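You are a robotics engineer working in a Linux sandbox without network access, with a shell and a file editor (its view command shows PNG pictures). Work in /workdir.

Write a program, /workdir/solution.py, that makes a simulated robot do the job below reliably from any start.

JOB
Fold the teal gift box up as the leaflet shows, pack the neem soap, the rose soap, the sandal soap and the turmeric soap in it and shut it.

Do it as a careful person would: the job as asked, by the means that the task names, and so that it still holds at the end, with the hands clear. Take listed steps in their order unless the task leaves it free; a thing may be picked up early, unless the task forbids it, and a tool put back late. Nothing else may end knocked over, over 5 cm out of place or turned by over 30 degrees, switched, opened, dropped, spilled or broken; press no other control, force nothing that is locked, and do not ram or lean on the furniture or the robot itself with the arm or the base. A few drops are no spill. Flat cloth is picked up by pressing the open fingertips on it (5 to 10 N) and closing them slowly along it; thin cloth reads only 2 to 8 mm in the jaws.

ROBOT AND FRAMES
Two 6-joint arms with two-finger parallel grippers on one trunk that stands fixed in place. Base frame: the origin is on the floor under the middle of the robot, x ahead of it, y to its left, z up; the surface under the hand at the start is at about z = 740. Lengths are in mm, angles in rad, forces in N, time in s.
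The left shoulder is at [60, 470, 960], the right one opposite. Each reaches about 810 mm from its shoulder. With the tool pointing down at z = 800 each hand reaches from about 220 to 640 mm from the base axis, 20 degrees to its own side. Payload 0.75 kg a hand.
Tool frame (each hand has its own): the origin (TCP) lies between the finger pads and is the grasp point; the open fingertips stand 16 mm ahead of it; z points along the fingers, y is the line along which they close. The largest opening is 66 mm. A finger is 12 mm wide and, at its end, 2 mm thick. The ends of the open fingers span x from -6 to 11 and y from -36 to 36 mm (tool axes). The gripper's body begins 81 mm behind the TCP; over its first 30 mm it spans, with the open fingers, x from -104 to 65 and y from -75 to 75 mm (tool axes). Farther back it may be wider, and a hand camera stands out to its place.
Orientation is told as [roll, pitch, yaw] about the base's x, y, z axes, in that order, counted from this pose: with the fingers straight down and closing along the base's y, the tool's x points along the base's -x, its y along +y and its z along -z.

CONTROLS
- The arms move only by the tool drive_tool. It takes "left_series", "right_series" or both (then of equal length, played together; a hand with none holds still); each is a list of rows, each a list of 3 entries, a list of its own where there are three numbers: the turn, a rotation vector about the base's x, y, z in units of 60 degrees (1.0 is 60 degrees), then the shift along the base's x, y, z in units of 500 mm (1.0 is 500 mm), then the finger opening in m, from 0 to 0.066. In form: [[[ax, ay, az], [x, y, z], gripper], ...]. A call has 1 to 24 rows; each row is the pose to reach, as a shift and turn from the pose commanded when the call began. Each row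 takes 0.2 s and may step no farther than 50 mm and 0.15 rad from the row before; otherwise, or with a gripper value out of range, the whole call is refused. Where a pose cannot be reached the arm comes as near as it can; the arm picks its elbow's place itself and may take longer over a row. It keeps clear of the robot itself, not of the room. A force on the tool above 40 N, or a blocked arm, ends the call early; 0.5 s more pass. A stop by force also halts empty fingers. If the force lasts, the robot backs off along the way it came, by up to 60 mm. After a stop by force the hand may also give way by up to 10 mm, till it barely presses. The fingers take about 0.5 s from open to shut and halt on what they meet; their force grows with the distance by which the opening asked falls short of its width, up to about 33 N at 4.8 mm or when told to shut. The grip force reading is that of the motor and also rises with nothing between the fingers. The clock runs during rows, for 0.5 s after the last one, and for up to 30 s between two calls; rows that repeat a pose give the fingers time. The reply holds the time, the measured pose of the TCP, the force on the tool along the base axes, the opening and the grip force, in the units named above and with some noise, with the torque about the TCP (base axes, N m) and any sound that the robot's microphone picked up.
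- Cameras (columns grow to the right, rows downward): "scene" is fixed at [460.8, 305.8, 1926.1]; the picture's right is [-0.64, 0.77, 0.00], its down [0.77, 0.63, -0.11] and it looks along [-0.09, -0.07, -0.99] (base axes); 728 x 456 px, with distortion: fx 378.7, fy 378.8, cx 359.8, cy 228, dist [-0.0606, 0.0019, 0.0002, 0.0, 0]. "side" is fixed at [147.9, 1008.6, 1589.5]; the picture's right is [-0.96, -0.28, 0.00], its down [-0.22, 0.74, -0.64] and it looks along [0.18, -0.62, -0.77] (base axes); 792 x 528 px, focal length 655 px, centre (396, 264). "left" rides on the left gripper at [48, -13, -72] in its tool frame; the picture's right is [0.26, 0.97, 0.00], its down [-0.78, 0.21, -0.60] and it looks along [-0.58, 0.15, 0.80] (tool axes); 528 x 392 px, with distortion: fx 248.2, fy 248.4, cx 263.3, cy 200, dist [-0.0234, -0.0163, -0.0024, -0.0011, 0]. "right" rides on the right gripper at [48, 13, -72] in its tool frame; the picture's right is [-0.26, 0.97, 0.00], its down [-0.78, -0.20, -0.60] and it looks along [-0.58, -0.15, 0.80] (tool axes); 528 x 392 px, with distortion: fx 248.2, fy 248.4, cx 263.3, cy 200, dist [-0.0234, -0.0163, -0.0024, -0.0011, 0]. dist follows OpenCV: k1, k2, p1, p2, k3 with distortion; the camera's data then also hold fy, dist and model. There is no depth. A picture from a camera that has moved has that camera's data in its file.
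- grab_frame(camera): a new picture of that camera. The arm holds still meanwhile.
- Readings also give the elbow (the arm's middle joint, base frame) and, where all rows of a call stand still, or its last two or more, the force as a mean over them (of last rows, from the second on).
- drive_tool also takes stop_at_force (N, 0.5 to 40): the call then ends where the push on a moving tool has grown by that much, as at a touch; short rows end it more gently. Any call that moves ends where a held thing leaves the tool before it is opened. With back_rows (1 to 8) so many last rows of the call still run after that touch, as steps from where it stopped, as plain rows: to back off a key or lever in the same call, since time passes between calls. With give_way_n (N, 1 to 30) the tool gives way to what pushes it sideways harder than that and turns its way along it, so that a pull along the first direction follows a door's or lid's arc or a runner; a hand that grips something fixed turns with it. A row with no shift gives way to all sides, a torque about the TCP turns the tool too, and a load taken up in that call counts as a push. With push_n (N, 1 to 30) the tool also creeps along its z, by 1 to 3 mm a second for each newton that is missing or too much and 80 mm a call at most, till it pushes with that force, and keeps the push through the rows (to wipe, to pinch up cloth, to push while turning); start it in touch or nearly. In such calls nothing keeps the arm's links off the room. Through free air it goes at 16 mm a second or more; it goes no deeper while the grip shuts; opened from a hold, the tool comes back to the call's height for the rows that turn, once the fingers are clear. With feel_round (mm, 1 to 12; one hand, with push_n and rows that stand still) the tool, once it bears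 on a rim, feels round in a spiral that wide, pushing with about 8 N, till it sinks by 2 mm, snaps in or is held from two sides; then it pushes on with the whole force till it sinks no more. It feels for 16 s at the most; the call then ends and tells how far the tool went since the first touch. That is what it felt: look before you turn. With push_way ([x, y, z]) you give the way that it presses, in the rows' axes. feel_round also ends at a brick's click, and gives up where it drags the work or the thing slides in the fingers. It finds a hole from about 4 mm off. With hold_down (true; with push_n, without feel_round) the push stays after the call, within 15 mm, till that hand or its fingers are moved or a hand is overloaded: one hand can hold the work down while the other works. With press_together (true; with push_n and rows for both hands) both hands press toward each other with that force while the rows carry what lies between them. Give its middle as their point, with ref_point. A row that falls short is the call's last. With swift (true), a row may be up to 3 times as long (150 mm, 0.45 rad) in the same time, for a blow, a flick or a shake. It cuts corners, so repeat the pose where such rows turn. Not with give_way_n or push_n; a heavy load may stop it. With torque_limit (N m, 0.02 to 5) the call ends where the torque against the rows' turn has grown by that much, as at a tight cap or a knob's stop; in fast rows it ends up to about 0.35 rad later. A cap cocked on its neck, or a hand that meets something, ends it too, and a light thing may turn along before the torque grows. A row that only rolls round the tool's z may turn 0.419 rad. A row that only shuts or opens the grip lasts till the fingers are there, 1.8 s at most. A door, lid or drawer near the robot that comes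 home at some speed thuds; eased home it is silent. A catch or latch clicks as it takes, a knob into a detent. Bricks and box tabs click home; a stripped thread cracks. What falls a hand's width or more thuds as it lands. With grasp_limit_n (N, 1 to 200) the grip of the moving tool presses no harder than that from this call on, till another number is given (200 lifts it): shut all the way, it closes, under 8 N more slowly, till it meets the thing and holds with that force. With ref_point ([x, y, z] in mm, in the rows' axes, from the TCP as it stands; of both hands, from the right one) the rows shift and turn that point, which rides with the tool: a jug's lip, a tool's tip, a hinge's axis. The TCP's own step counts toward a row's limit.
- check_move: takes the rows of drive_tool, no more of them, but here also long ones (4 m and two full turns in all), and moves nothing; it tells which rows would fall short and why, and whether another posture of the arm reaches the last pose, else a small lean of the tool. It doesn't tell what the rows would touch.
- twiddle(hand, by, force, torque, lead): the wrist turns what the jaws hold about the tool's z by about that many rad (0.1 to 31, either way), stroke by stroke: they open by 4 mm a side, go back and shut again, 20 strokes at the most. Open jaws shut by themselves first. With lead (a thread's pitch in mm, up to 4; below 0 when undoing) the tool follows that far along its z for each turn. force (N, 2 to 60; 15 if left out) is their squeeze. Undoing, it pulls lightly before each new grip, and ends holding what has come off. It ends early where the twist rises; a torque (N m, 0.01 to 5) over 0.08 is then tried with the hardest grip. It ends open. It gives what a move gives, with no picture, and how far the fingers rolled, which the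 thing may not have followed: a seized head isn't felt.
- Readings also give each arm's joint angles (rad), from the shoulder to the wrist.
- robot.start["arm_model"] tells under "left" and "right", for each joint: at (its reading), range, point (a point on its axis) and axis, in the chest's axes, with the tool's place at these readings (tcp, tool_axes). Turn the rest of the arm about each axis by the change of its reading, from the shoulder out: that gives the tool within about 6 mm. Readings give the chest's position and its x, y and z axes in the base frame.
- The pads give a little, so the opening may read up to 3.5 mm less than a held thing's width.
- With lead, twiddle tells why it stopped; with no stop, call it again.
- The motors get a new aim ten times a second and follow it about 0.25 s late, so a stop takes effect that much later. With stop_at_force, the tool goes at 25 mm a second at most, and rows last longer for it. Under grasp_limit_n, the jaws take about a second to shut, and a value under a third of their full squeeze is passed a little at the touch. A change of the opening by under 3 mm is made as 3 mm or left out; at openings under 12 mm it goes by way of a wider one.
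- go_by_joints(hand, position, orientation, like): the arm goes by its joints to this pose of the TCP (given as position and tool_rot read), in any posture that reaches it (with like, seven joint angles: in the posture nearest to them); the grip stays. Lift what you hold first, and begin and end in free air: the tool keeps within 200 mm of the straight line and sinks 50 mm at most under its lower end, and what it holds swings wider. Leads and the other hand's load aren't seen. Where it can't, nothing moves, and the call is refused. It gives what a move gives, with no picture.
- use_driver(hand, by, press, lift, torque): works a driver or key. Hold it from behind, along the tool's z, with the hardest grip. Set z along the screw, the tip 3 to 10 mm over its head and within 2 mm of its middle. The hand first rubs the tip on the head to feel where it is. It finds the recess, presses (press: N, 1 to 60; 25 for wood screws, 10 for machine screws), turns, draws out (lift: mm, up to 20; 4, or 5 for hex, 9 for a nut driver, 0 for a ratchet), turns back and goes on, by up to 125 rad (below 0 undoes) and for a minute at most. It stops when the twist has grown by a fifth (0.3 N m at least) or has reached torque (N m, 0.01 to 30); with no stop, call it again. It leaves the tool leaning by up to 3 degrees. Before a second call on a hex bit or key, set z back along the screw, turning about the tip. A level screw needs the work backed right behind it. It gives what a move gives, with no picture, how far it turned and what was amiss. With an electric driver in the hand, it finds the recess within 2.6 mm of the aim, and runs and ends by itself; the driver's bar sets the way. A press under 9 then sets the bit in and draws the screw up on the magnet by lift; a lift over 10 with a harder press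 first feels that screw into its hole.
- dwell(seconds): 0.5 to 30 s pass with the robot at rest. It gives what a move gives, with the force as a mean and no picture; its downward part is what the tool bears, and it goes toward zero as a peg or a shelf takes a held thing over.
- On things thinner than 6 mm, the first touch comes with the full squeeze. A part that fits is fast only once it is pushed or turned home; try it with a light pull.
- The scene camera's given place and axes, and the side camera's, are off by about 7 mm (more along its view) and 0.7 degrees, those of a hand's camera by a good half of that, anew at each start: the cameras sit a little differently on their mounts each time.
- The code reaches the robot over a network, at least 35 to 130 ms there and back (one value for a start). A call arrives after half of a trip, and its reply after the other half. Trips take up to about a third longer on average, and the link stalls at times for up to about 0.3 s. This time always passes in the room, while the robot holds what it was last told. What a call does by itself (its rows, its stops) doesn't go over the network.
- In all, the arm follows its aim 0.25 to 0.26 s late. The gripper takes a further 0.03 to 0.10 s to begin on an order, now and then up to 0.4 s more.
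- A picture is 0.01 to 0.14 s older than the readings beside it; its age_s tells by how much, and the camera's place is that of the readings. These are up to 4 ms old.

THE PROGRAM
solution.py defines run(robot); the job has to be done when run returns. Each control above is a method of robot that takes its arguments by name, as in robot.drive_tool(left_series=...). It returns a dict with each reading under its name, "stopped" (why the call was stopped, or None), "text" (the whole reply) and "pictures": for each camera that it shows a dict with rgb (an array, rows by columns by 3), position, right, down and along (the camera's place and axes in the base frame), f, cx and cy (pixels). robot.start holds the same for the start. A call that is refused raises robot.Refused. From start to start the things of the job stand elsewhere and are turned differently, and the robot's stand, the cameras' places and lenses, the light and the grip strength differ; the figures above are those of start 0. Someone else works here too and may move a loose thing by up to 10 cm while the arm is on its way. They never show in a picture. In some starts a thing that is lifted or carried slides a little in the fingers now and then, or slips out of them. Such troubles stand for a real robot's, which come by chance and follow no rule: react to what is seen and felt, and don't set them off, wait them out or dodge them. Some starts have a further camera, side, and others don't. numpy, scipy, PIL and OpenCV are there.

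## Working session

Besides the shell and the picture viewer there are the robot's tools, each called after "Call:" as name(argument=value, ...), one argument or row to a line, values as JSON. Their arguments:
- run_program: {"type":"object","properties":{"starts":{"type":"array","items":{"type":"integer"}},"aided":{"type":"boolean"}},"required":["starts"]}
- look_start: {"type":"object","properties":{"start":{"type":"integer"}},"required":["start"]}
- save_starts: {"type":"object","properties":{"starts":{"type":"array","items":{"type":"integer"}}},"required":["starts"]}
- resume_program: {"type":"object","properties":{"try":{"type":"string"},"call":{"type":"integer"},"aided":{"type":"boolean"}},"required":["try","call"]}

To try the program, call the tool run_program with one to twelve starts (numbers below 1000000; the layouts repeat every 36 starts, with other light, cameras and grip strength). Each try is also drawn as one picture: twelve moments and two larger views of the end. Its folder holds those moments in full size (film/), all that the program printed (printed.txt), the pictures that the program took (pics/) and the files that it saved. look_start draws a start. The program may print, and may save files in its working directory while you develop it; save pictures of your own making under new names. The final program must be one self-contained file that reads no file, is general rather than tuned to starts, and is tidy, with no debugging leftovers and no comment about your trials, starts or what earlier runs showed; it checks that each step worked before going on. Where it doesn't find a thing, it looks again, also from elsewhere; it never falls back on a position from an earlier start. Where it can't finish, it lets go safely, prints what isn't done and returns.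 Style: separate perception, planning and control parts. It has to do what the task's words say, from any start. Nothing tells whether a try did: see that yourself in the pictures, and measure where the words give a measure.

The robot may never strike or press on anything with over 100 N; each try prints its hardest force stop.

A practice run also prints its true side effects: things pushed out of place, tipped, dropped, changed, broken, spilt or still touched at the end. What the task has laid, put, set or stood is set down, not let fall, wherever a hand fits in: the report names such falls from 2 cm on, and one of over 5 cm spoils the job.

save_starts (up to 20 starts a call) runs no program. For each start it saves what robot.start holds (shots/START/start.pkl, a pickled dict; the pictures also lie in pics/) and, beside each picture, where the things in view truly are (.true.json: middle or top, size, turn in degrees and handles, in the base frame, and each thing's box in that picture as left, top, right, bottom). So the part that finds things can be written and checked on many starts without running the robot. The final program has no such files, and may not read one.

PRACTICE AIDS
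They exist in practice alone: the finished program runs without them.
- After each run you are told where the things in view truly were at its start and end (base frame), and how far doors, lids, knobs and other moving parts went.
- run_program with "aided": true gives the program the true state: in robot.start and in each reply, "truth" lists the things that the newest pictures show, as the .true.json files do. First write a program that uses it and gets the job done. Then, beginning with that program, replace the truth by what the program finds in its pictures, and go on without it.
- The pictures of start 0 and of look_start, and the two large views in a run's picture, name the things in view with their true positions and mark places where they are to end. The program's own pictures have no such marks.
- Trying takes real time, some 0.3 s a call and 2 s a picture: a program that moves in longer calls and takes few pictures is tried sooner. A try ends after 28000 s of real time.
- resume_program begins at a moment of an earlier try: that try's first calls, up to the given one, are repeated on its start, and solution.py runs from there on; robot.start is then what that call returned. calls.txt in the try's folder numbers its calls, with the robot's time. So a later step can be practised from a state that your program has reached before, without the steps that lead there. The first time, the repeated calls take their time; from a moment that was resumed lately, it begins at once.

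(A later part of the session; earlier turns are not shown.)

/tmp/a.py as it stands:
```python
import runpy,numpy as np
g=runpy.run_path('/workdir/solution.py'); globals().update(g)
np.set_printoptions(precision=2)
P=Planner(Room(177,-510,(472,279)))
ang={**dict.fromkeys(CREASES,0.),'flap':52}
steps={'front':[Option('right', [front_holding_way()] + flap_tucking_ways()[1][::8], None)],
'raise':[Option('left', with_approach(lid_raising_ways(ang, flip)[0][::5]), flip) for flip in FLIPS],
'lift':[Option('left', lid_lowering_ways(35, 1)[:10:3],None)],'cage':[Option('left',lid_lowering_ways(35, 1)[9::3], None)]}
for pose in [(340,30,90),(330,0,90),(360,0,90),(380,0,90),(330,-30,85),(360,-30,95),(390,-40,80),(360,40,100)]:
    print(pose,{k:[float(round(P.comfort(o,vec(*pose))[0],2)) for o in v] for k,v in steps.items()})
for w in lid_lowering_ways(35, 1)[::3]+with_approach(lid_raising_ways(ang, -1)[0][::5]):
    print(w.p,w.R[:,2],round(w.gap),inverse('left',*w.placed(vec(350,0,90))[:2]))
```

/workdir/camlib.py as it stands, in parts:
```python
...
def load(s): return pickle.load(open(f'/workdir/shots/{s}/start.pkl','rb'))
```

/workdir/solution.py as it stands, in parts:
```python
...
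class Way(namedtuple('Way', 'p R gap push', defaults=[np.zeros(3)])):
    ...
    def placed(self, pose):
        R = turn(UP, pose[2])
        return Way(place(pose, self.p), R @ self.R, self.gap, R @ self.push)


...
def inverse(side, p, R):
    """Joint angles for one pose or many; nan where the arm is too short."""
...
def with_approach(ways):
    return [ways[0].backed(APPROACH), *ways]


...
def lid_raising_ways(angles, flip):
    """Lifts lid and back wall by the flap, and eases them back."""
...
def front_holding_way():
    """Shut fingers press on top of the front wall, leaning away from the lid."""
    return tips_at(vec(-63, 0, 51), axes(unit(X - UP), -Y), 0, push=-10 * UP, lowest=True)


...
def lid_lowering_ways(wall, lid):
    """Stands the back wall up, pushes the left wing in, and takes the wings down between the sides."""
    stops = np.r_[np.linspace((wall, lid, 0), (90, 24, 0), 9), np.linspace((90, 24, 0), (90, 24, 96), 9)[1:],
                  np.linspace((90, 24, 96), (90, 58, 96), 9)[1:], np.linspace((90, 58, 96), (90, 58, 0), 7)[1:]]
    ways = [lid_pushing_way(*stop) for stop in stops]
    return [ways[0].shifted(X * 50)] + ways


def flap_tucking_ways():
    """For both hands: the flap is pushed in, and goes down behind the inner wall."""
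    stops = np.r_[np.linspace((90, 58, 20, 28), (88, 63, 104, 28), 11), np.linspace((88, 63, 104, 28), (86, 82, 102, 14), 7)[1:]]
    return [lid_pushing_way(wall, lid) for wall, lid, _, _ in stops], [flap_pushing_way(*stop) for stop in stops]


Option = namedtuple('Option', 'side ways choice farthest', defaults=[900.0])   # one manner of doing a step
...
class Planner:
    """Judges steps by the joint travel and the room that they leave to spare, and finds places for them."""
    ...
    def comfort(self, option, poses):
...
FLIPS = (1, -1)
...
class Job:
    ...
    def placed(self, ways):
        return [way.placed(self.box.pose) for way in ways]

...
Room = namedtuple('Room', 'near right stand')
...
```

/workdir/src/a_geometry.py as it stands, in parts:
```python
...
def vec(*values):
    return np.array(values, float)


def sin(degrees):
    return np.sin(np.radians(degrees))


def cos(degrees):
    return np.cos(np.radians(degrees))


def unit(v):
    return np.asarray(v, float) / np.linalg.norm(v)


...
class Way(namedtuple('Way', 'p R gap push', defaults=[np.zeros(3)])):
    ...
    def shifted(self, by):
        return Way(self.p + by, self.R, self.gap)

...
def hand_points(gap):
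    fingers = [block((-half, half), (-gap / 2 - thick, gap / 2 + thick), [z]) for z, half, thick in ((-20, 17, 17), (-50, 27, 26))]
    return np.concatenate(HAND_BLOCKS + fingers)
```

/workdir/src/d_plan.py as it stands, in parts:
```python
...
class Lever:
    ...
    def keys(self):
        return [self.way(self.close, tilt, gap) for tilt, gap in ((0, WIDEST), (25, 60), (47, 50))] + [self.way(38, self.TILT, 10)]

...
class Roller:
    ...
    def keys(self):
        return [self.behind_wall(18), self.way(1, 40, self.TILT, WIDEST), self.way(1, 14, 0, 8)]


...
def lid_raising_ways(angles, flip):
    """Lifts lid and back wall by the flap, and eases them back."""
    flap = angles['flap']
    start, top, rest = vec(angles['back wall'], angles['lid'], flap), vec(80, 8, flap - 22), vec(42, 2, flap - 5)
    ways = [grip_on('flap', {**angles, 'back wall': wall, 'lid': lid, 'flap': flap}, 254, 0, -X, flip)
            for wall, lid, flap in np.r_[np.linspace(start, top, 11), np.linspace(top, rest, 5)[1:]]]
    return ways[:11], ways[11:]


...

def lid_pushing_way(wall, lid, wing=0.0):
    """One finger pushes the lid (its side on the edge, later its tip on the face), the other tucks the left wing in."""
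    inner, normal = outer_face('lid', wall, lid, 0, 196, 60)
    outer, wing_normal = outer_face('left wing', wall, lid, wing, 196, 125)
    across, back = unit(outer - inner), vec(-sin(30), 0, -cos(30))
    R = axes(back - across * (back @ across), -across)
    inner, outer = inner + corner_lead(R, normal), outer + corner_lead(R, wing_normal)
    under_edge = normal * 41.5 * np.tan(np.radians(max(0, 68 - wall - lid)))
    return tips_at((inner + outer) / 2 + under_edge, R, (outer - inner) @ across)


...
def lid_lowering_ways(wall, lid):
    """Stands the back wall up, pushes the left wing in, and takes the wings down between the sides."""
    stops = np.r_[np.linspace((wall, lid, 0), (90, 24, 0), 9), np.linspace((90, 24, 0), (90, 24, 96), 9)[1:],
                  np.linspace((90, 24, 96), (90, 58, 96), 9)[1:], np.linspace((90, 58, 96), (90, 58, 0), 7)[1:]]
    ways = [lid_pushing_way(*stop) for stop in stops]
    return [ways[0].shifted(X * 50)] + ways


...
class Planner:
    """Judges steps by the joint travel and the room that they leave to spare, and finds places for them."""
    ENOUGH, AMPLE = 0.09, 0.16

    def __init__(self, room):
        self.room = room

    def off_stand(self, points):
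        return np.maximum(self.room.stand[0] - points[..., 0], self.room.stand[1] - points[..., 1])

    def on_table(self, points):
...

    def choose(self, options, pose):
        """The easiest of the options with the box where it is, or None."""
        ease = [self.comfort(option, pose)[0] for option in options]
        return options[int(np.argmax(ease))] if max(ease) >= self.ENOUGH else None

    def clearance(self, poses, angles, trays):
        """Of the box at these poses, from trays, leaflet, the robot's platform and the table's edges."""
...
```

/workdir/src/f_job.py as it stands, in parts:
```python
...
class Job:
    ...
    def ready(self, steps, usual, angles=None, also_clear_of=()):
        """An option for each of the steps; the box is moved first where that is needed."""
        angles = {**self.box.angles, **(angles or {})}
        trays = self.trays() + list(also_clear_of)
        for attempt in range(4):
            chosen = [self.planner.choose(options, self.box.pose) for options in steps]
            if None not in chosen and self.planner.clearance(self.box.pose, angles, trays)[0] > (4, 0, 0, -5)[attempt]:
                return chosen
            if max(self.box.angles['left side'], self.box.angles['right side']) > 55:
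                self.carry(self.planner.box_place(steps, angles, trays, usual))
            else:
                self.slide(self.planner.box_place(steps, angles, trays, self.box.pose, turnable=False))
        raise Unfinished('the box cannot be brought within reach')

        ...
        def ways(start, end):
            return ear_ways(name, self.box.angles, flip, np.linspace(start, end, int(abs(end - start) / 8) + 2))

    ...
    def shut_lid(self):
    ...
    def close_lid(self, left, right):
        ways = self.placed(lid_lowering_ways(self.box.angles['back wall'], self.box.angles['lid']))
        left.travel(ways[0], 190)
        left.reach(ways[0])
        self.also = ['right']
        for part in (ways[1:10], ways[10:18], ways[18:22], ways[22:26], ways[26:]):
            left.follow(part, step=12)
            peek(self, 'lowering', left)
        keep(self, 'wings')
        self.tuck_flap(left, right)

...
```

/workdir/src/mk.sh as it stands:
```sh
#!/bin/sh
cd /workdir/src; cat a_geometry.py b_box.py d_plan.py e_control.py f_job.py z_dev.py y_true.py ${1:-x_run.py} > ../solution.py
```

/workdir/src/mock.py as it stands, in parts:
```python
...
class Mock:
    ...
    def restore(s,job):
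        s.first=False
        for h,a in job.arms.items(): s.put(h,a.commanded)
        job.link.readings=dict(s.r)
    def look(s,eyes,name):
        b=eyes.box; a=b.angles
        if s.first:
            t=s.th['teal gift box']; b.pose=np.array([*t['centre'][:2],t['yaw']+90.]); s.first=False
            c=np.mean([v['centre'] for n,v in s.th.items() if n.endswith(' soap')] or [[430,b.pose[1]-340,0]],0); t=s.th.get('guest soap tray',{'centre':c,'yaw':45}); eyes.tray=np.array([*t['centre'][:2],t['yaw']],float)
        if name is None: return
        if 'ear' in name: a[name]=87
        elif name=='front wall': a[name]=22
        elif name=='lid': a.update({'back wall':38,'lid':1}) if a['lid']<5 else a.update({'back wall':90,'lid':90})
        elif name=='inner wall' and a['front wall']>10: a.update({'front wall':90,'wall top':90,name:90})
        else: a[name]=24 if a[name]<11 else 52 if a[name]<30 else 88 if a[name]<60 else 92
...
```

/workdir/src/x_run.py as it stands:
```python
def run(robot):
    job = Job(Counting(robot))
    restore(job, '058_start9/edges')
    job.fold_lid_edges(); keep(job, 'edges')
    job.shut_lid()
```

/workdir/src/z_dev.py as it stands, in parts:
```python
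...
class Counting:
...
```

```bash
cd /workdir && python3 - <<'E'
p='src/d_plan.py'; s=open(p).read()
s=s.replace("vec(80, 8, flap - 22), vec(42, 2, flap - 5)","vec(68, 6, flap - 16), vec(36, 1, flap - 4)")
s=s.replace("    across, back = unit(outer - inner), vec(-sin(30), 0, -cos(30))","    lean = np.interp(wall + lid, (70, 114), (30, 14))\n    across, back = unit(outer - inner), vec(-sin(lean), 0, -cos(lean))")
open(p,'w').write(s)
E
sed -i "s/lid_lowering_ways(35, 1)/lid_lowering_ways(30, 1)/" src/f_job.py; sed -i "s/'back wall':38/'back wall':30/" src/mock.py; cd src && sh mk.sh && python3 /tmp/a.py | head -8;  python3 mock.py 9 | grep -i "mock\|error\|carried\|line"
```

```text
(340, 30, 90) {'front': [0.3], 'raise': [-1.0, 0.14], 'lift': [0.08], 'cage': [0.13]}
(330, 0, 90) {'front': [0.32], 'raise': [-1.0, 0.22], 'lift': [0.07], 'cage': [0.07]}
(360, 0, 90) {'front': [0.35], 'raise': [-1.0, -0.03], 'lift': [0.24], 'cage': [0.2]}
(380, 0, 90) {'front': [0.38], 'raise': [-1.0, -0.2], 'lift': [0.27], 'cage': [0.25]}
(330, -30, 85) {'front': [0.29], 'raise': [-1.0, -0.06], 'lift': [0.21], 'cage': [0.07]}
(360, -30, 95) {'front': [0.46], 'raise': [-1.0, 0.19], 'lift': [0.08], 'cage': [0.2]}
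(390, -40, 80) {'front': [0.29], 'raise': [-1.0, -0.34], 'lift': [0.39], 'cage': [0.25]}
(360, 40, 100) {'front': [0.49], 'raise': [-1.0, 0.28], 'lift': [-0.06], 'cage': [0.2]}
carried left [350. -10. 112.] [350. -10. 112.]
carried left [370.   0.  95.] [370.   0.  95.]
mock ok 9 50 calls 136 s
```

Call:
resume_program(
  try="058_start9",
  call=488,
  aided=true,
)

```text
start 9: the program crashed; ended at 946 s after 45 calls; force stops 0; side effects: soap dish was pushed out of place; picture: runs/061_start9/film.png
truly, at the start (base frame, mm): teal gift box middle [342.0, 49.0, 741.0], turned -95.0 degrees; neem soap middle [480.0, -239.0, 754.0], turned -100.0 degrees; teal gift box inside top [344.0, 49.0, 743.0], turned -95.0 degrees; rose soap middle [399.0, -220.0, 754.0], turned -105.0 degrees; sandal soap middle [457.0, -340.0, 754.0], turned -107.0 degrees; turmeric soap middle [375.0, -321.0, 754.0], turned -101.0 degrees; teal gift box back wall middle [433.0, 41.0, 741.0], turned to 0.0 degrees (shut 90.0, open 0.0); guest soap tray middle [428.0, -280.0, 747.0], turned 167.0 degrees; teal gift box right side middle [331.0, -76.0, 741.0], turned to 0.0 degrees (shut 90.0, open 0.0); teal gift box front wall middle [252.0, 56.0, 741.0], turned to -0.0 degrees (shut 90.0, open 0.0); teal gift box right back ear middle [421.0, -84.0, 741.0], turned to 0.0 degrees (shut 90.0, open 0.0); teal gift box wall top middle [224.0, 59.0, 741.0], turned to -0.0 degrees (shut 90.0, open 0.0); teal gift box right front ear middle [239.0, -68.0, 741.0], turned to -0.0 degrees (shut 90.0, open 0.0); teal gift box left side middle [353.0, 174.0, 741.0], turned to -0.0 degrees (shut 90.0, open 0.0); teal gift box inner wall middle [198.0, 61.0, 741.0],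 turned to 0.0 degrees (shut 90.0, open 0.0); teal gift box lid middle [518.0, 34.0, 741.0], turned to 0.0 degrees (shut 90.0, open 0.0)
truly, at the end (base frame, mm): teal gift box middle [367.0, 1.0, 741.0], turned 6.0 degrees; neem soap middle [325.0, -27.0, 753.0], turned -173.0 degrees; teal gift box inside top [367.0, 3.0, 743.0], turned 6.0 degrees; rose soap middle [415.0, -15.0, 753.0], turned 7.0 degrees; sandal soap middle [320.0, 20.0, 753.0], turned -173.0 degrees; turmeric soap middle [410.0, 32.0, 753.0], turned 4.0 degrees; teal gift box left side middle [266.0, -9.0, 766.0], turned to 90.8 degrees (shut 90.0, open 0.0); teal gift box wall top middle [374.0, -62.0, 790.0], turned to 90.1 degrees (shut 90.0, open 0.0); teal gift box inner wall middle [373.0, -58.0, 766.0], turned to 89.0 degrees (shut 90.0, open 0.0); teal gift box front wall middle [374.0, -65.0, 766.0], turned to 89.4 degrees (shut 90.0, open 0.0); teal gift box left back ear middle [286.0, 59.0, 765.0], turned to 84.0 degrees (shut 90.0, open 0.0); teal gift box back wall middle [357.0, 92.0, 741.0], turned to 0.0 degrees (shut 90.0, open 0.0); teal gift box right back ear middle [434.0, 74.0, 765.0], turned to 85.4 degrees (shut 90.0, open 0.0); teal gift box right side middle [468.0, 12.0, 766.0], turned to 90.7 degrees (shut 90.0, open 0.0); teal gift box left lid wing middle [240.0, 168.0, 755.0], turned to 49.3 degrees (shut 90.0, open 0.0); teal gift box lid middle [348.0, 177.0, 741.0], turned to -0.0 degrees (shut 90.0, open 0.0)
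truly, parts that move: teal gift box back wall turns from 90 (shut) to 0 (open) degrees: 0 at the start, -0.3 to 0.1 on the way, 0 at the end; teal gift box right side turns from 90 (shut) to 0 (open) degrees: 0 at the start, 0 to 90.7 on the way, 90.7 at the end; teal gift box front wall turns from 90 (shut) to 0 (open) degrees: -0 at the start, -0 to 89.4 on the way, 89.4 at the end; teal gift box right back ear turns from 90 (shut) to 0 (open) degrees: 0 at the start, 0 to 85.5 on the way, 85.4 at the end; teal gift box wall top turns from 90 (shut) to 0 (open) degrees: -0 at the start, -0 to 90.1 on the way, 90.1 at the end; teal gift box right front ear turns from 90 (shut) to 0 (open) degrees: -0 at the start, -0 to -0 on the way, -0 at the end; teal gift box left side turns from 90 (shut) to 0 (open) degrees: -0 at the start, -0 to 90.8 on the way, 90.8 at the end; teal gift box inner wall turns from 90 (shut) to 0 (open) degrees: 0 at the start, 0 to 89 on the way, 89 at the end
right wing 49.1 [337. -10.  72.]
carried left [350. -10. 112.] [351. -10. 111.]
502   bent  | 350 -10 742 112.0 iw=89 f=51 ls=90 lbe=84 lw=49 rs=91 rbe=85 rw=154
right wing 89.3 [349. -12. 112.]
left wing 49.3 [349. -12. 112.]
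flap 51.3 [349. -12. 112.]
KEPT edges 505
carried left [370.   0.  95.] [367.  -1.  96.]
carried left [370.   0.  95.] [367.  -1.  96.]
carried left [370.   0.  95.] [364.   0.  96.]
carried left [370.   0.  95.] [367.   1.  96.]
Traceback (most recent call last):
  File "solution.py", line 1184, in run
    job.shut_lid()
    ~~~~~~~~~~~~^^
  File "solution.py", line 1067, in shut_lid
    front, raising, _ = self.ready([
                        ~~~~~~~~~~^^
  File "solution.py", line 802, in ready
    raise Unfinished('the box cannot be brought within reach')
<run_path>.Unfinished: the box cannot be brought within reach
```

```bash
cd /workdir && python3 - <<'E'
p='src/d_plan.py'; s=open(p).read()
s=s.replace("(70, 114), (30, 14))","(70, 114), (25, 14))")
s=s.replace("ENOUGH, AMPLE = 0.09, 0.16","AMPLE = 0.18").replace("def choose(self, options, pose):","def choose(self, options, pose, enough):").replace(">= self.ENOUGH",">= enough")
open(p,'w').write(s)
p='src/f_job.py'; s=open(p).read()
s=s.replace("""        for attempt in range(4):
            chosen = [self.planner.choose(options, self.box.pose) for options in steps]
            if None not in chosen and self.planner.clearance(self.box.pose, angles, trays)[0] > (4, 0, 0, -5)[attempt]:""","""        for ease, room in ((0.09, 4), (0.06, 0), (0.04, 0), (0.02, -5)):
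            chosen = [self.planner.choose(options, self.box.pose, ease) for options in steps]
            if None not in chosen and self.planner.clearance(self.box.pose, angles, trays)[0] > room:""")
open(p,'w').write(s)
open('src/x_run.py','w').write('''def run(robot):
    job = Job(Counting(robot))
    restore(job, '061_start9/edges')
    job.shut_lid()
''')
E
cd src && sh mk.sh && python3 /tmp/a.py | head -8;  python3 mock.py 9 | grep -i "mock\|error\|carried\|line"
```

```text
(340, 30, 90) {'front': [0.3], 'raise': [-1.0, 0.14], 'lift': [0.12], 'cage': [0.13]}
(330, 0, 90) {'front': [0.32], 'raise': [-1.0, 0.22], 'lift': [0.07], 'cage': [0.07]}
(360, 0, 90) {'front': [0.35], 'raise': [-1.0, -0.03], 'lift': [0.22], 'cage': [0.2]}
(380, 0, 90) {'front': [0.38], 'raise': [-1.0, -0.2], 'lift': [0.25], 'cage': [0.25]}
(330, -30, 85) {'front': [0.29], 'raise': [-1.0, -0.06], 'lift': [0.21], 'cage': [0.07]}
(360, -30, 95) {'front': [0.46], 'raise': [-1.0, 0.19], 'lift': [0.11], 'cage': [0.2]}
(390, -40, 80) {'front': [0.29], 'raise': [-1.0, -0.34], 'lift': [0.4], 'cage': [0.25]}
(360, 40, 100) {'front': [0.49], 'raise': [-1.0, 0.28], 'lift': [-0.05], 'cage': [0.2]}
carried left [370.   0.  95.] [370.   0.  95.]
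mock ok 9 37 calls 105 s
```

Call:
resume_program(
  try="061_start9",
  call=505,
  aided=true,
)

```text
start 9: the program crashed; ended at 947 s after 28 calls; force stops 0; side effects: soap dish was pushed out of place; picture: runs/062_start9/film.png
truly, at the start (base frame, mm): teal gift box middle [342.0, 49.0, 741.0], turned -95.0 degrees; neem soap middle [480.0, -239.0, 754.0], turned -100.0 degrees; teal gift box inside top [344.0, 49.0, 743.0], turned -95.0 degrees; rose soap middle [399.0, -220.0, 754.0], turned -105.0 degrees; sandal soap middle [457.0, -340.0, 754.0], turned -107.0 degrees; turmeric soap middle [375.0, -321.0, 754.0], turned -101.0 degrees; teal gift box back wall middle [433.0, 41.0, 741.0], turned to 0.0 degrees (shut 90.0, open 0.0); guest soap tray middle [428.0, -280.0, 747.0], turned 167.0 degrees; teal gift box right side middle [331.0, -76.0, 741.0], turned to 0.0 degrees (shut 90.0, open 0.0); teal gift box front wall middle [252.0, 56.0, 741.0], turned to -0.0 degrees (shut 90.0, open 0.0); teal gift box right back ear middle [421.0, -84.0, 741.0], turned to 0.0 degrees (shut 90.0, open 0.0); teal gift box wall top middle [224.0, 59.0, 741.0], turned to -0.0 degrees (shut 90.0, open 0.0); teal gift box right front ear middle [239.0, -68.0, 741.0], turned to -0.0 degrees (shut 90.0, open 0.0); teal gift box left side middle [353.0, 174.0, 741.0], turned to -0.0 degrees (shut 90.0, open 0.0); teal gift box inner wall middle [198.0, 61.0, 741.0], turned to 0.0 degrees (shut 90.0, open 0.0); teal gift box lid middle [518.0, 34.0, 741.0], turned to 0.0 degrees (shut 90.0, open 0.0)
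truly, at the end (base frame, mm): teal gift box middle [366.0, 3.0, 741.0], turned 6.0 degrees; neem soap middle [323.0, -26.0, 753.0], turned -173.0 degrees; teal gift box inside top [366.0, 4.0, 743.0], turned 6.0 degrees; rose soap middle [413.0, -14.0, 753.0], turned 7.0 degrees; sandal soap middle [318.0, 21.0, 753.0], turned -173.0 degrees; turmeric soap middle [409.0, 33.0, 753.0], turned 4.0 degrees; teal gift box left side middle [265.0, -8.0, 766.0], turned to 90.5 degrees (shut 90.0, open 0.0); teal gift box wall top middle [373.0, -60.0, 790.0], turned to 90.1 degrees (shut 90.0, open 0.0); teal gift box inner wall middle [372.0, -57.0, 766.0], turned to 89.0 degrees (shut 90.0, open 0.0); teal gift box front wall middle [373.0, -64.0, 766.0], turned to 89.4 degrees (shut 90.0, open 0.0); teal gift box left back ear middle [285.0, 60.0, 765.0], turned to 84.0 degrees (shut 90.0, open 0.0); teal gift box back wall middle [356.0, 93.0, 741.0], turned to -0.0 degrees (shut 90.0, open 0.0); teal gift box right back ear middle [432.0, 76.0, 765.0], turned to 85.4 degrees (shut 90.0, open 0.0); teal gift box right side middle [466.0, 14.0, 766.0], turned to 90.7 degrees (shut 90.0, open 0.0); teal gift box left lid wing middle [238.0, 169.0, 755.0], turned to 49.3 degrees (shut 90.0, open 0.0); teal gift box lid middle [346.0, 178.0, 742.0], turned to 0.0 degrees (shut 90.0, open 0.0)
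truly, parts that move: teal gift box back wall turns from 90 (shut) to 0 (open) degrees: 0 at the start, -0.3 to 0 on the way, -0 at the end; teal gift box right side turns from 90 (shut) to 0 (open) degrees: 0 at the start, 0 to 90.7 on the way, 90.7 at the end; teal gift box front wall turns from 90 (shut) to 0 (open) degrees: -0 at the start, -0 to 89.4 on the way, 89.4 at the end; teal gift box right back ear turns from 90 (shut) to 0 (open) degrees: 0 at the start, 0 to 85.5 on the way, 85.4 at the end; teal gift box wall top turns from 90 (shut) to 0 (open) degrees: -0 at the start, -0 to 90.1 on the way, 90.1 at the end; teal gift box right front ear turns from 90 (shut) to 0 (open) degrees: -0 at the start, -0 to -0 on the way, -0 at the end; teal gift box left side turns from 90 (shut) to 0 (open) degrees: -0 at the start, -0 to 90.6 on the way, 90.5 at the end; teal gift box inner wall turns from 90 (shut) to 0 (open) degrees: 0 at the start, 0 to 89 on the way, 89 at the end
carried left [370.   0.  95.] [367.   1.  97.]
carried left [370.   0.  95.] [368.   2.  97.]
carried left [370.   0.  95.] [366.   2.  97.]
carried left [370.   0.  95.] [366.   3.  96.]
Traceback (most recent call last):
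  File "solution.py", line 1183, in run
    job.shut_lid()
    ~~~~~~~~~~~~^^
  File "solution.py", line 1067, in shut_lid
    front, raising, _ = self.ready([
                        ~~~~~~~~~~^^
  File "solution.py", line 802, in ready
    raise Unfinished('the box cannot be brought within reach')
<run_path>.Unfinished: the box cannot be brought within reach
```

```bash
cd /workdir && cat > /tmp/b.py <<'E'
import runpy,numpy as np,pickle
g=runpy.run_path('/workdir/solution.py'); globals().update(g)
np.set_printoptions(precision=2)
n,arms,pose,ang,tray,home,room,parked=pickle.load(open('/workdir/runs/061_start9/edges.pkl','rb'))
P=Planner(Room(*room)); print(room,tray)
steps={'front':[Option('right', [front_holding_way()] + flap_tucking_ways()[1][::8], None)],
'raise':[Option('left', with_approach(lid_raising_ways(ang, flip)[0][::5]), flip) for flip in FLIPS],
'lower':[Option('left', lid_lowering_ways(30, 1)[::3],None)]}
for pose in [(370,0,95),(366,3,96),(367,1,97)]:
    print(pose,P.clearance(vec(*pose),ang,[tray]),{k:[float(round(P.comfort(o,vec(*pose))[0],2)) for o in v] for k,v in steps.items()})
for w in lid_lowering_ways(30, 1)[:8:3]: print(inverse('left',*w.placed(vec(366,3,96))[:2]))
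E
python3 /tmp/b.py
```

```text
(np.float64(177.0), np.float64(-511.0), (np.float64(472.0), np.float64(279.0))) [ 466. -376.  166.]
(370, 0, 95) [23.93] {'front': [0.45], 'raise': [-1.0, 0.11], 'lower': [0.12]}
(366, 3, 96) [24.16] {'front': [0.45], 'raise': [-1.0, 0.15], 'lower': [0.04]}
(367, 1, 97) [27.47] {'front': [0.47], 'raise': [-1.0, 0.17], 'lower': [0.01]}
[-0.68  0.16  2.56 -1.25  0.32  1.97]
[-0.88  0.12  2.3  -0.61  0.42  1.12]
[-0.99  0.19  2.01 -0.29  0.62  0.68]
```

```bash
cd /workdir && python3 - <<'E'
p='src/d_plan.py'; s=open(p).read()
s=s.replace("    lean = np.interp(wall + lid, (70, 114), (25, 14))\n    across, back = unit(outer - inner), vec(-sin(lean), 0, -cos(lean))","    across, back = unit(outer - inner), vec(-sin(15), 0, -cos(15))")
s=s.replace("    under_edge = normal * 41.5 * np.tan(np.radians(max(0, 68 - wall - lid)))","    under_edge = X * 41.5 * sin(max(0, 96 - wall - lid))")
s=s.replace("ways[0].shifted(X * 50)","ways[0].shifted(X * 32)")
open(p,'w').write(s)
E
cd src && sh mk.sh && python3 /tmp/b.py;  python3 mock.py 9 | grep -i "mock\|error\|carried\|line"
```

```text
(np.float64(177.0), np.float64(-511.0), (np.float64(472.0), np.float64(279.0))) [ 466. -376.  166.]
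(370, 0, 95) [23.93] {'front': [0.45], 'raise': [-1.0, 0.11], 'lower': [0.21]}
(366, 3, 96) [24.16] {'front': [0.45], 'raise': [-1.0, 0.15], 'lower': [0.14]}
(367, 1, 97) [27.47] {'front': [0.47], 'raise': [-1.0, 0.17], 'lower': [0.11]}
[-0.77  0.06  2.45 -0.39  0.45  1.03]
[-0.91  0.1   2.23 -0.25  0.6   0.75]
[-1.01  0.21  1.94 -0.17  0.76  0.56]
carried left [340.  30.  90.] [340.  30.  90.]
mock ok 9 37 calls 106 s
```

```bash
cd /workdir/src && sed -i 's/ways\[0\].shifted(X \* 32)/ways[0].shifted(X * 38)/' d_plan.py && sh mk.sh
```

```text
(no output)
```

Call:
resume_program(
  try="061_start9",
  call=505,
  aided=true,
)

```text
start 9: the program crashed; ended at 950 s after 25 calls; force stops 0; side effects: soap dish was pushed out of place; gift box roll is still touched; picture: runs/063_start9/film.png
truly, at the start (base frame, mm): teal gift box middle [342.0, 49.0, 741.0], turned -95.0 degrees; neem soap middle [480.0, -239.0, 754.0], turned -100.0 degrees; teal gift box inside top [344.0, 49.0, 743.0], turned -95.0 degrees; rose soap middle [399.0, -220.0, 754.0], turned -105.0 degrees; sandal soap middle [457.0, -340.0, 754.0], turned -107.0 degrees; turmeric soap middle [375.0, -321.0, 754.0], turned -101.0 degrees; teal gift box back wall middle [433.0, 41.0, 741.0], turned to 0.0 degrees (shut 90.0, open 0.0); guest soap tray middle [428.0, -280.0, 747.0], turned 167.0 degrees; teal gift box right side middle [331.0, -76.0, 741.0], turned to 0.0 degrees (shut 90.0, open 0.0); teal gift box front wall middle [252.0, 56.0, 741.0], turned to -0.0 degrees (shut 90.0, open 0.0); teal gift box right back ear middle [421.0, -84.0, 741.0], turned to 0.0 degrees (shut 90.0, open 0.0); teal gift box wall top middle [224.0, 59.0, 741.0], turned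 to -0.0 degrees (shut 90.0, open 0.0); teal gift box right front ear middle [239.0, -68.0, 741.0], turned to -0.0 degrees (shut 90.0, open 0.0); teal gift box left side middle [353.0, 174.0, 741.0], turned to -0.0 degrees (shut 90.0, open 0.0); teal gift box inner wall middle [198.0, 61.0, 741.0], turned to 0.0 degrees (shut 90.0, open 0.0); teal gift box lid middle [518.0, 34.0, 741.0], turned to 0.0 degrees (shut 90.0, open 0.0)
truly, at the end (base frame, mm): teal gift box middle [340.0, 19.0, 741.0], turned 4.0 degrees; neem soap middle [296.0, -8.0, 753.0], turned -175.0 degrees; teal gift box inside top [339.0, 21.0, 743.0], turned 4.0 degrees; rose soap middle [386.0, 0.0, 753.0], turned 4.0 degrees; sandal soap middle [292.0, 39.0, 753.0], turned -175.0 degrees; turmeric soap middle [384.0, 47.0, 753.0], turned 1.0 degrees; teal gift box wall top middle [344.0, -44.0, 790.0], turned to 90.2 degrees (shut 90.0, open 0.0); teal gift box front wall middle [344.0, -48.0, 766.0], turned to 89.4 degrees (shut 90.0, open 0.0); teal gift box inner wall middle [343.0, -41.0, 766.0], turned to 89.0 degrees (shut 90.0, open 0.0); teal gift box right front ear middle [416.0, -40.0, 765.0], turned to 89.6 degrees (shut 90.0, open 0.0); teal gift box left lid wing middle [221.0, 171.0, 807.0], turned to 49.3 degrees (shut 90.0, open 0.0); teal gift box lid flap middle [326.0, 240.0, 842.0], turned to 47.4 degrees (shut 90.0, open 0.0); teal gift box right side middle [441.0, 25.0, 766.0], turned to 90.5 degrees (shut 90.0, open 0.0); teal gift box left side middle [238.0, 13.0, 766.0], turned to 89.8 degrees (shut 90.0, open 0.0); teal gift box lid middle [329.0, 182.0, 794.0], turned to 0.5 degrees (shut 90.0, open 0.0); teal gift box right back ear middle [410.0, 89.0,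 765.0], turned to 86.0 degrees (shut 90.0, open 0.0)
truly, parts that move: teal gift box back wall turns from 90 (shut) to 0 (open) degrees: 0 at the start, 0 to 28.1 on the way, 28.1 at the end; teal gift box right side turns from 90 (shut) to 0 (open) degrees: 0 at the start, 0 to 90.7 on the way, 90.5 at the end; teal gift box front wall turns from 90 (shut) to 0 (open) degrees: -0 at the start, -0 to 90.1 on the way, 89.4 at the end; teal gift box right back ear turns from 90 (shut) to 0 (open) degrees: 0 at the start, 0 to 86 on the way, 86 at the end; teal gift box wall top turns from 90 (shut) to 0 (open) degrees: -0 at the start, -0 to 90.2 on the way, 90.2 at the end; teal gift box right front ear turns from 90 (shut) to 0 (open) degrees: -0 at the start, -0 to 89.7 on the way, 89.6 at the end; teal gift box left side turns from 90 (shut) to 0 (open) degrees: -0 at the start, -0 to 90.2 on the way, 89.8 at the end; teal gift box inner wall turns from 90 (shut) to 0 (open) degrees: 0 at the start, 0 to 89 on the way, 89 at the end
carried left [340.  30.  90.] [339.  19.  93.]
528 lid rests  | 340 19 741 94.0 fw=89 wt=90 iw=89 f=47 ls=90 rs=90 rfe=90 rbe=86 rw=89
     lid at [163.  -0.  53.]
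KEPT lidup 528
  !! 530  ["left hand out of reach, approached as far as the arm can: row 5 (row 5: the arm would meet the robot's body; short by 18.0 mm and 0.0 rad)"]
Traceback (most recent call last):
  File "solution.py", line 1182, in run
    job.shut_lid()
    ~~~~~~~~~~~~^^
  File "solution.py", line 1075, in shut_lid
    self.close_lid(left, right)
    ~~~~~~~~~~~~~~^^^^^^^^^^^^^
  File "solution.py", line 1080, in close_lid
    left.reach(ways[0])
    ~~~~~~~~~~^^^^^^^^^
  File "solution.py", line 704, in reach
    self.follow([way])
    ~~~~~~~~~~~^^^^^^^
  File "solution.py", line 698, in follow
    self.link.play({self: steps}, **options)
    ~~~~~~~~~~~~~~^^^^^^^^^^^^^^^^^^^^^^^^^^
  File "solution.py", line 584, in play
    raise Blocked(why)
<run_path>.Blocked: out of reach
```

```bash
cd /workdir && python3 - <<'E'
p='src/d_plan.py'; s=open(p).read()
s=s.replace("def lid_pushing_way(wall, lid, wing=0.0):","def lid_pushing_way(wall, lid, wing=0.0, inward=55.0):")
s=s.replace("(inner + outer) / 2 + under_edge, R,","(inner + outer) / 2 + under_edge - Y * inward, R,")
a=s.index("    stops = np.r_[np.linspace((wall, lid, 0)"); b=s.index("    ways = [lid_pushing_way(*stop)")
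s=s[:a]+'''    keys = [(wall, lid, 0, 55), (90, 24, 0, 0), (90, 24, 96, 0), (90, 58, 96, 0), (90, 58, 0, 0), (90, 58, 0, 55)]
    stops = [keys[0]] + [stop for a, b in zip(keys, keys[1:]) for stop in np.linspace(a, b, 8)[1:]]
'''+s[b:]
open(p,'w').write(s)
p='src/a_geometry.py'; s=open(p).read()
s=s.replace("for z, half, thick in ((-20, 17, 17), (-50, 27, 26))]","\n               for z, half, thick in ((10, 15, 17), (-20, 17, 21), (-50, 27, 26))]").replace("[z]) \n","[z])\n")
open(p,'w').write(s)
p='src/f_job.py'; s=open(p).read()
s=s.replace("(ways[1:10], ways[10:18], ways[18:22], ways[22:26], ways[26:])","(ways[1:9], ways[9:16], ways[16:19], ways[19:23], ways[23:])")
open(p,'w').write(s)
open('src/x_run.py','w').write('''def run(robot):
    job = Job(Counting(robot))
    restore(job, '063_start9/lidup')
    job.close_lid(job.arms['left'], job.arms['right'])
''')
E
cd src && sh mk.sh && python3 mock.py 9 | grep -i "mock\|error\|carried\|line"
```

```text
MOCK close right [369. -62. 889.] [13. 99.]
MOCK close left [307.  12. 856.] [12. 82.]
mock ok 9 19 calls 64 s
```

```bash
cd /workdir; ls; wc -l src/*
```

```text
camlib.py
dev
mont.py
pics
runs
shots
solution.py
src
start0
  173 src/a_geometry.py
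   72 src/b_box.py
  308 src/d_plan.py
  193 src/e_control.py
  363 src/f_job.py
    2 src/mk.sh
   55 src/mock.py
    4 src/x_run.py
   22 src/y_true.py
   48 src/z_dev.py
 1240 total
```

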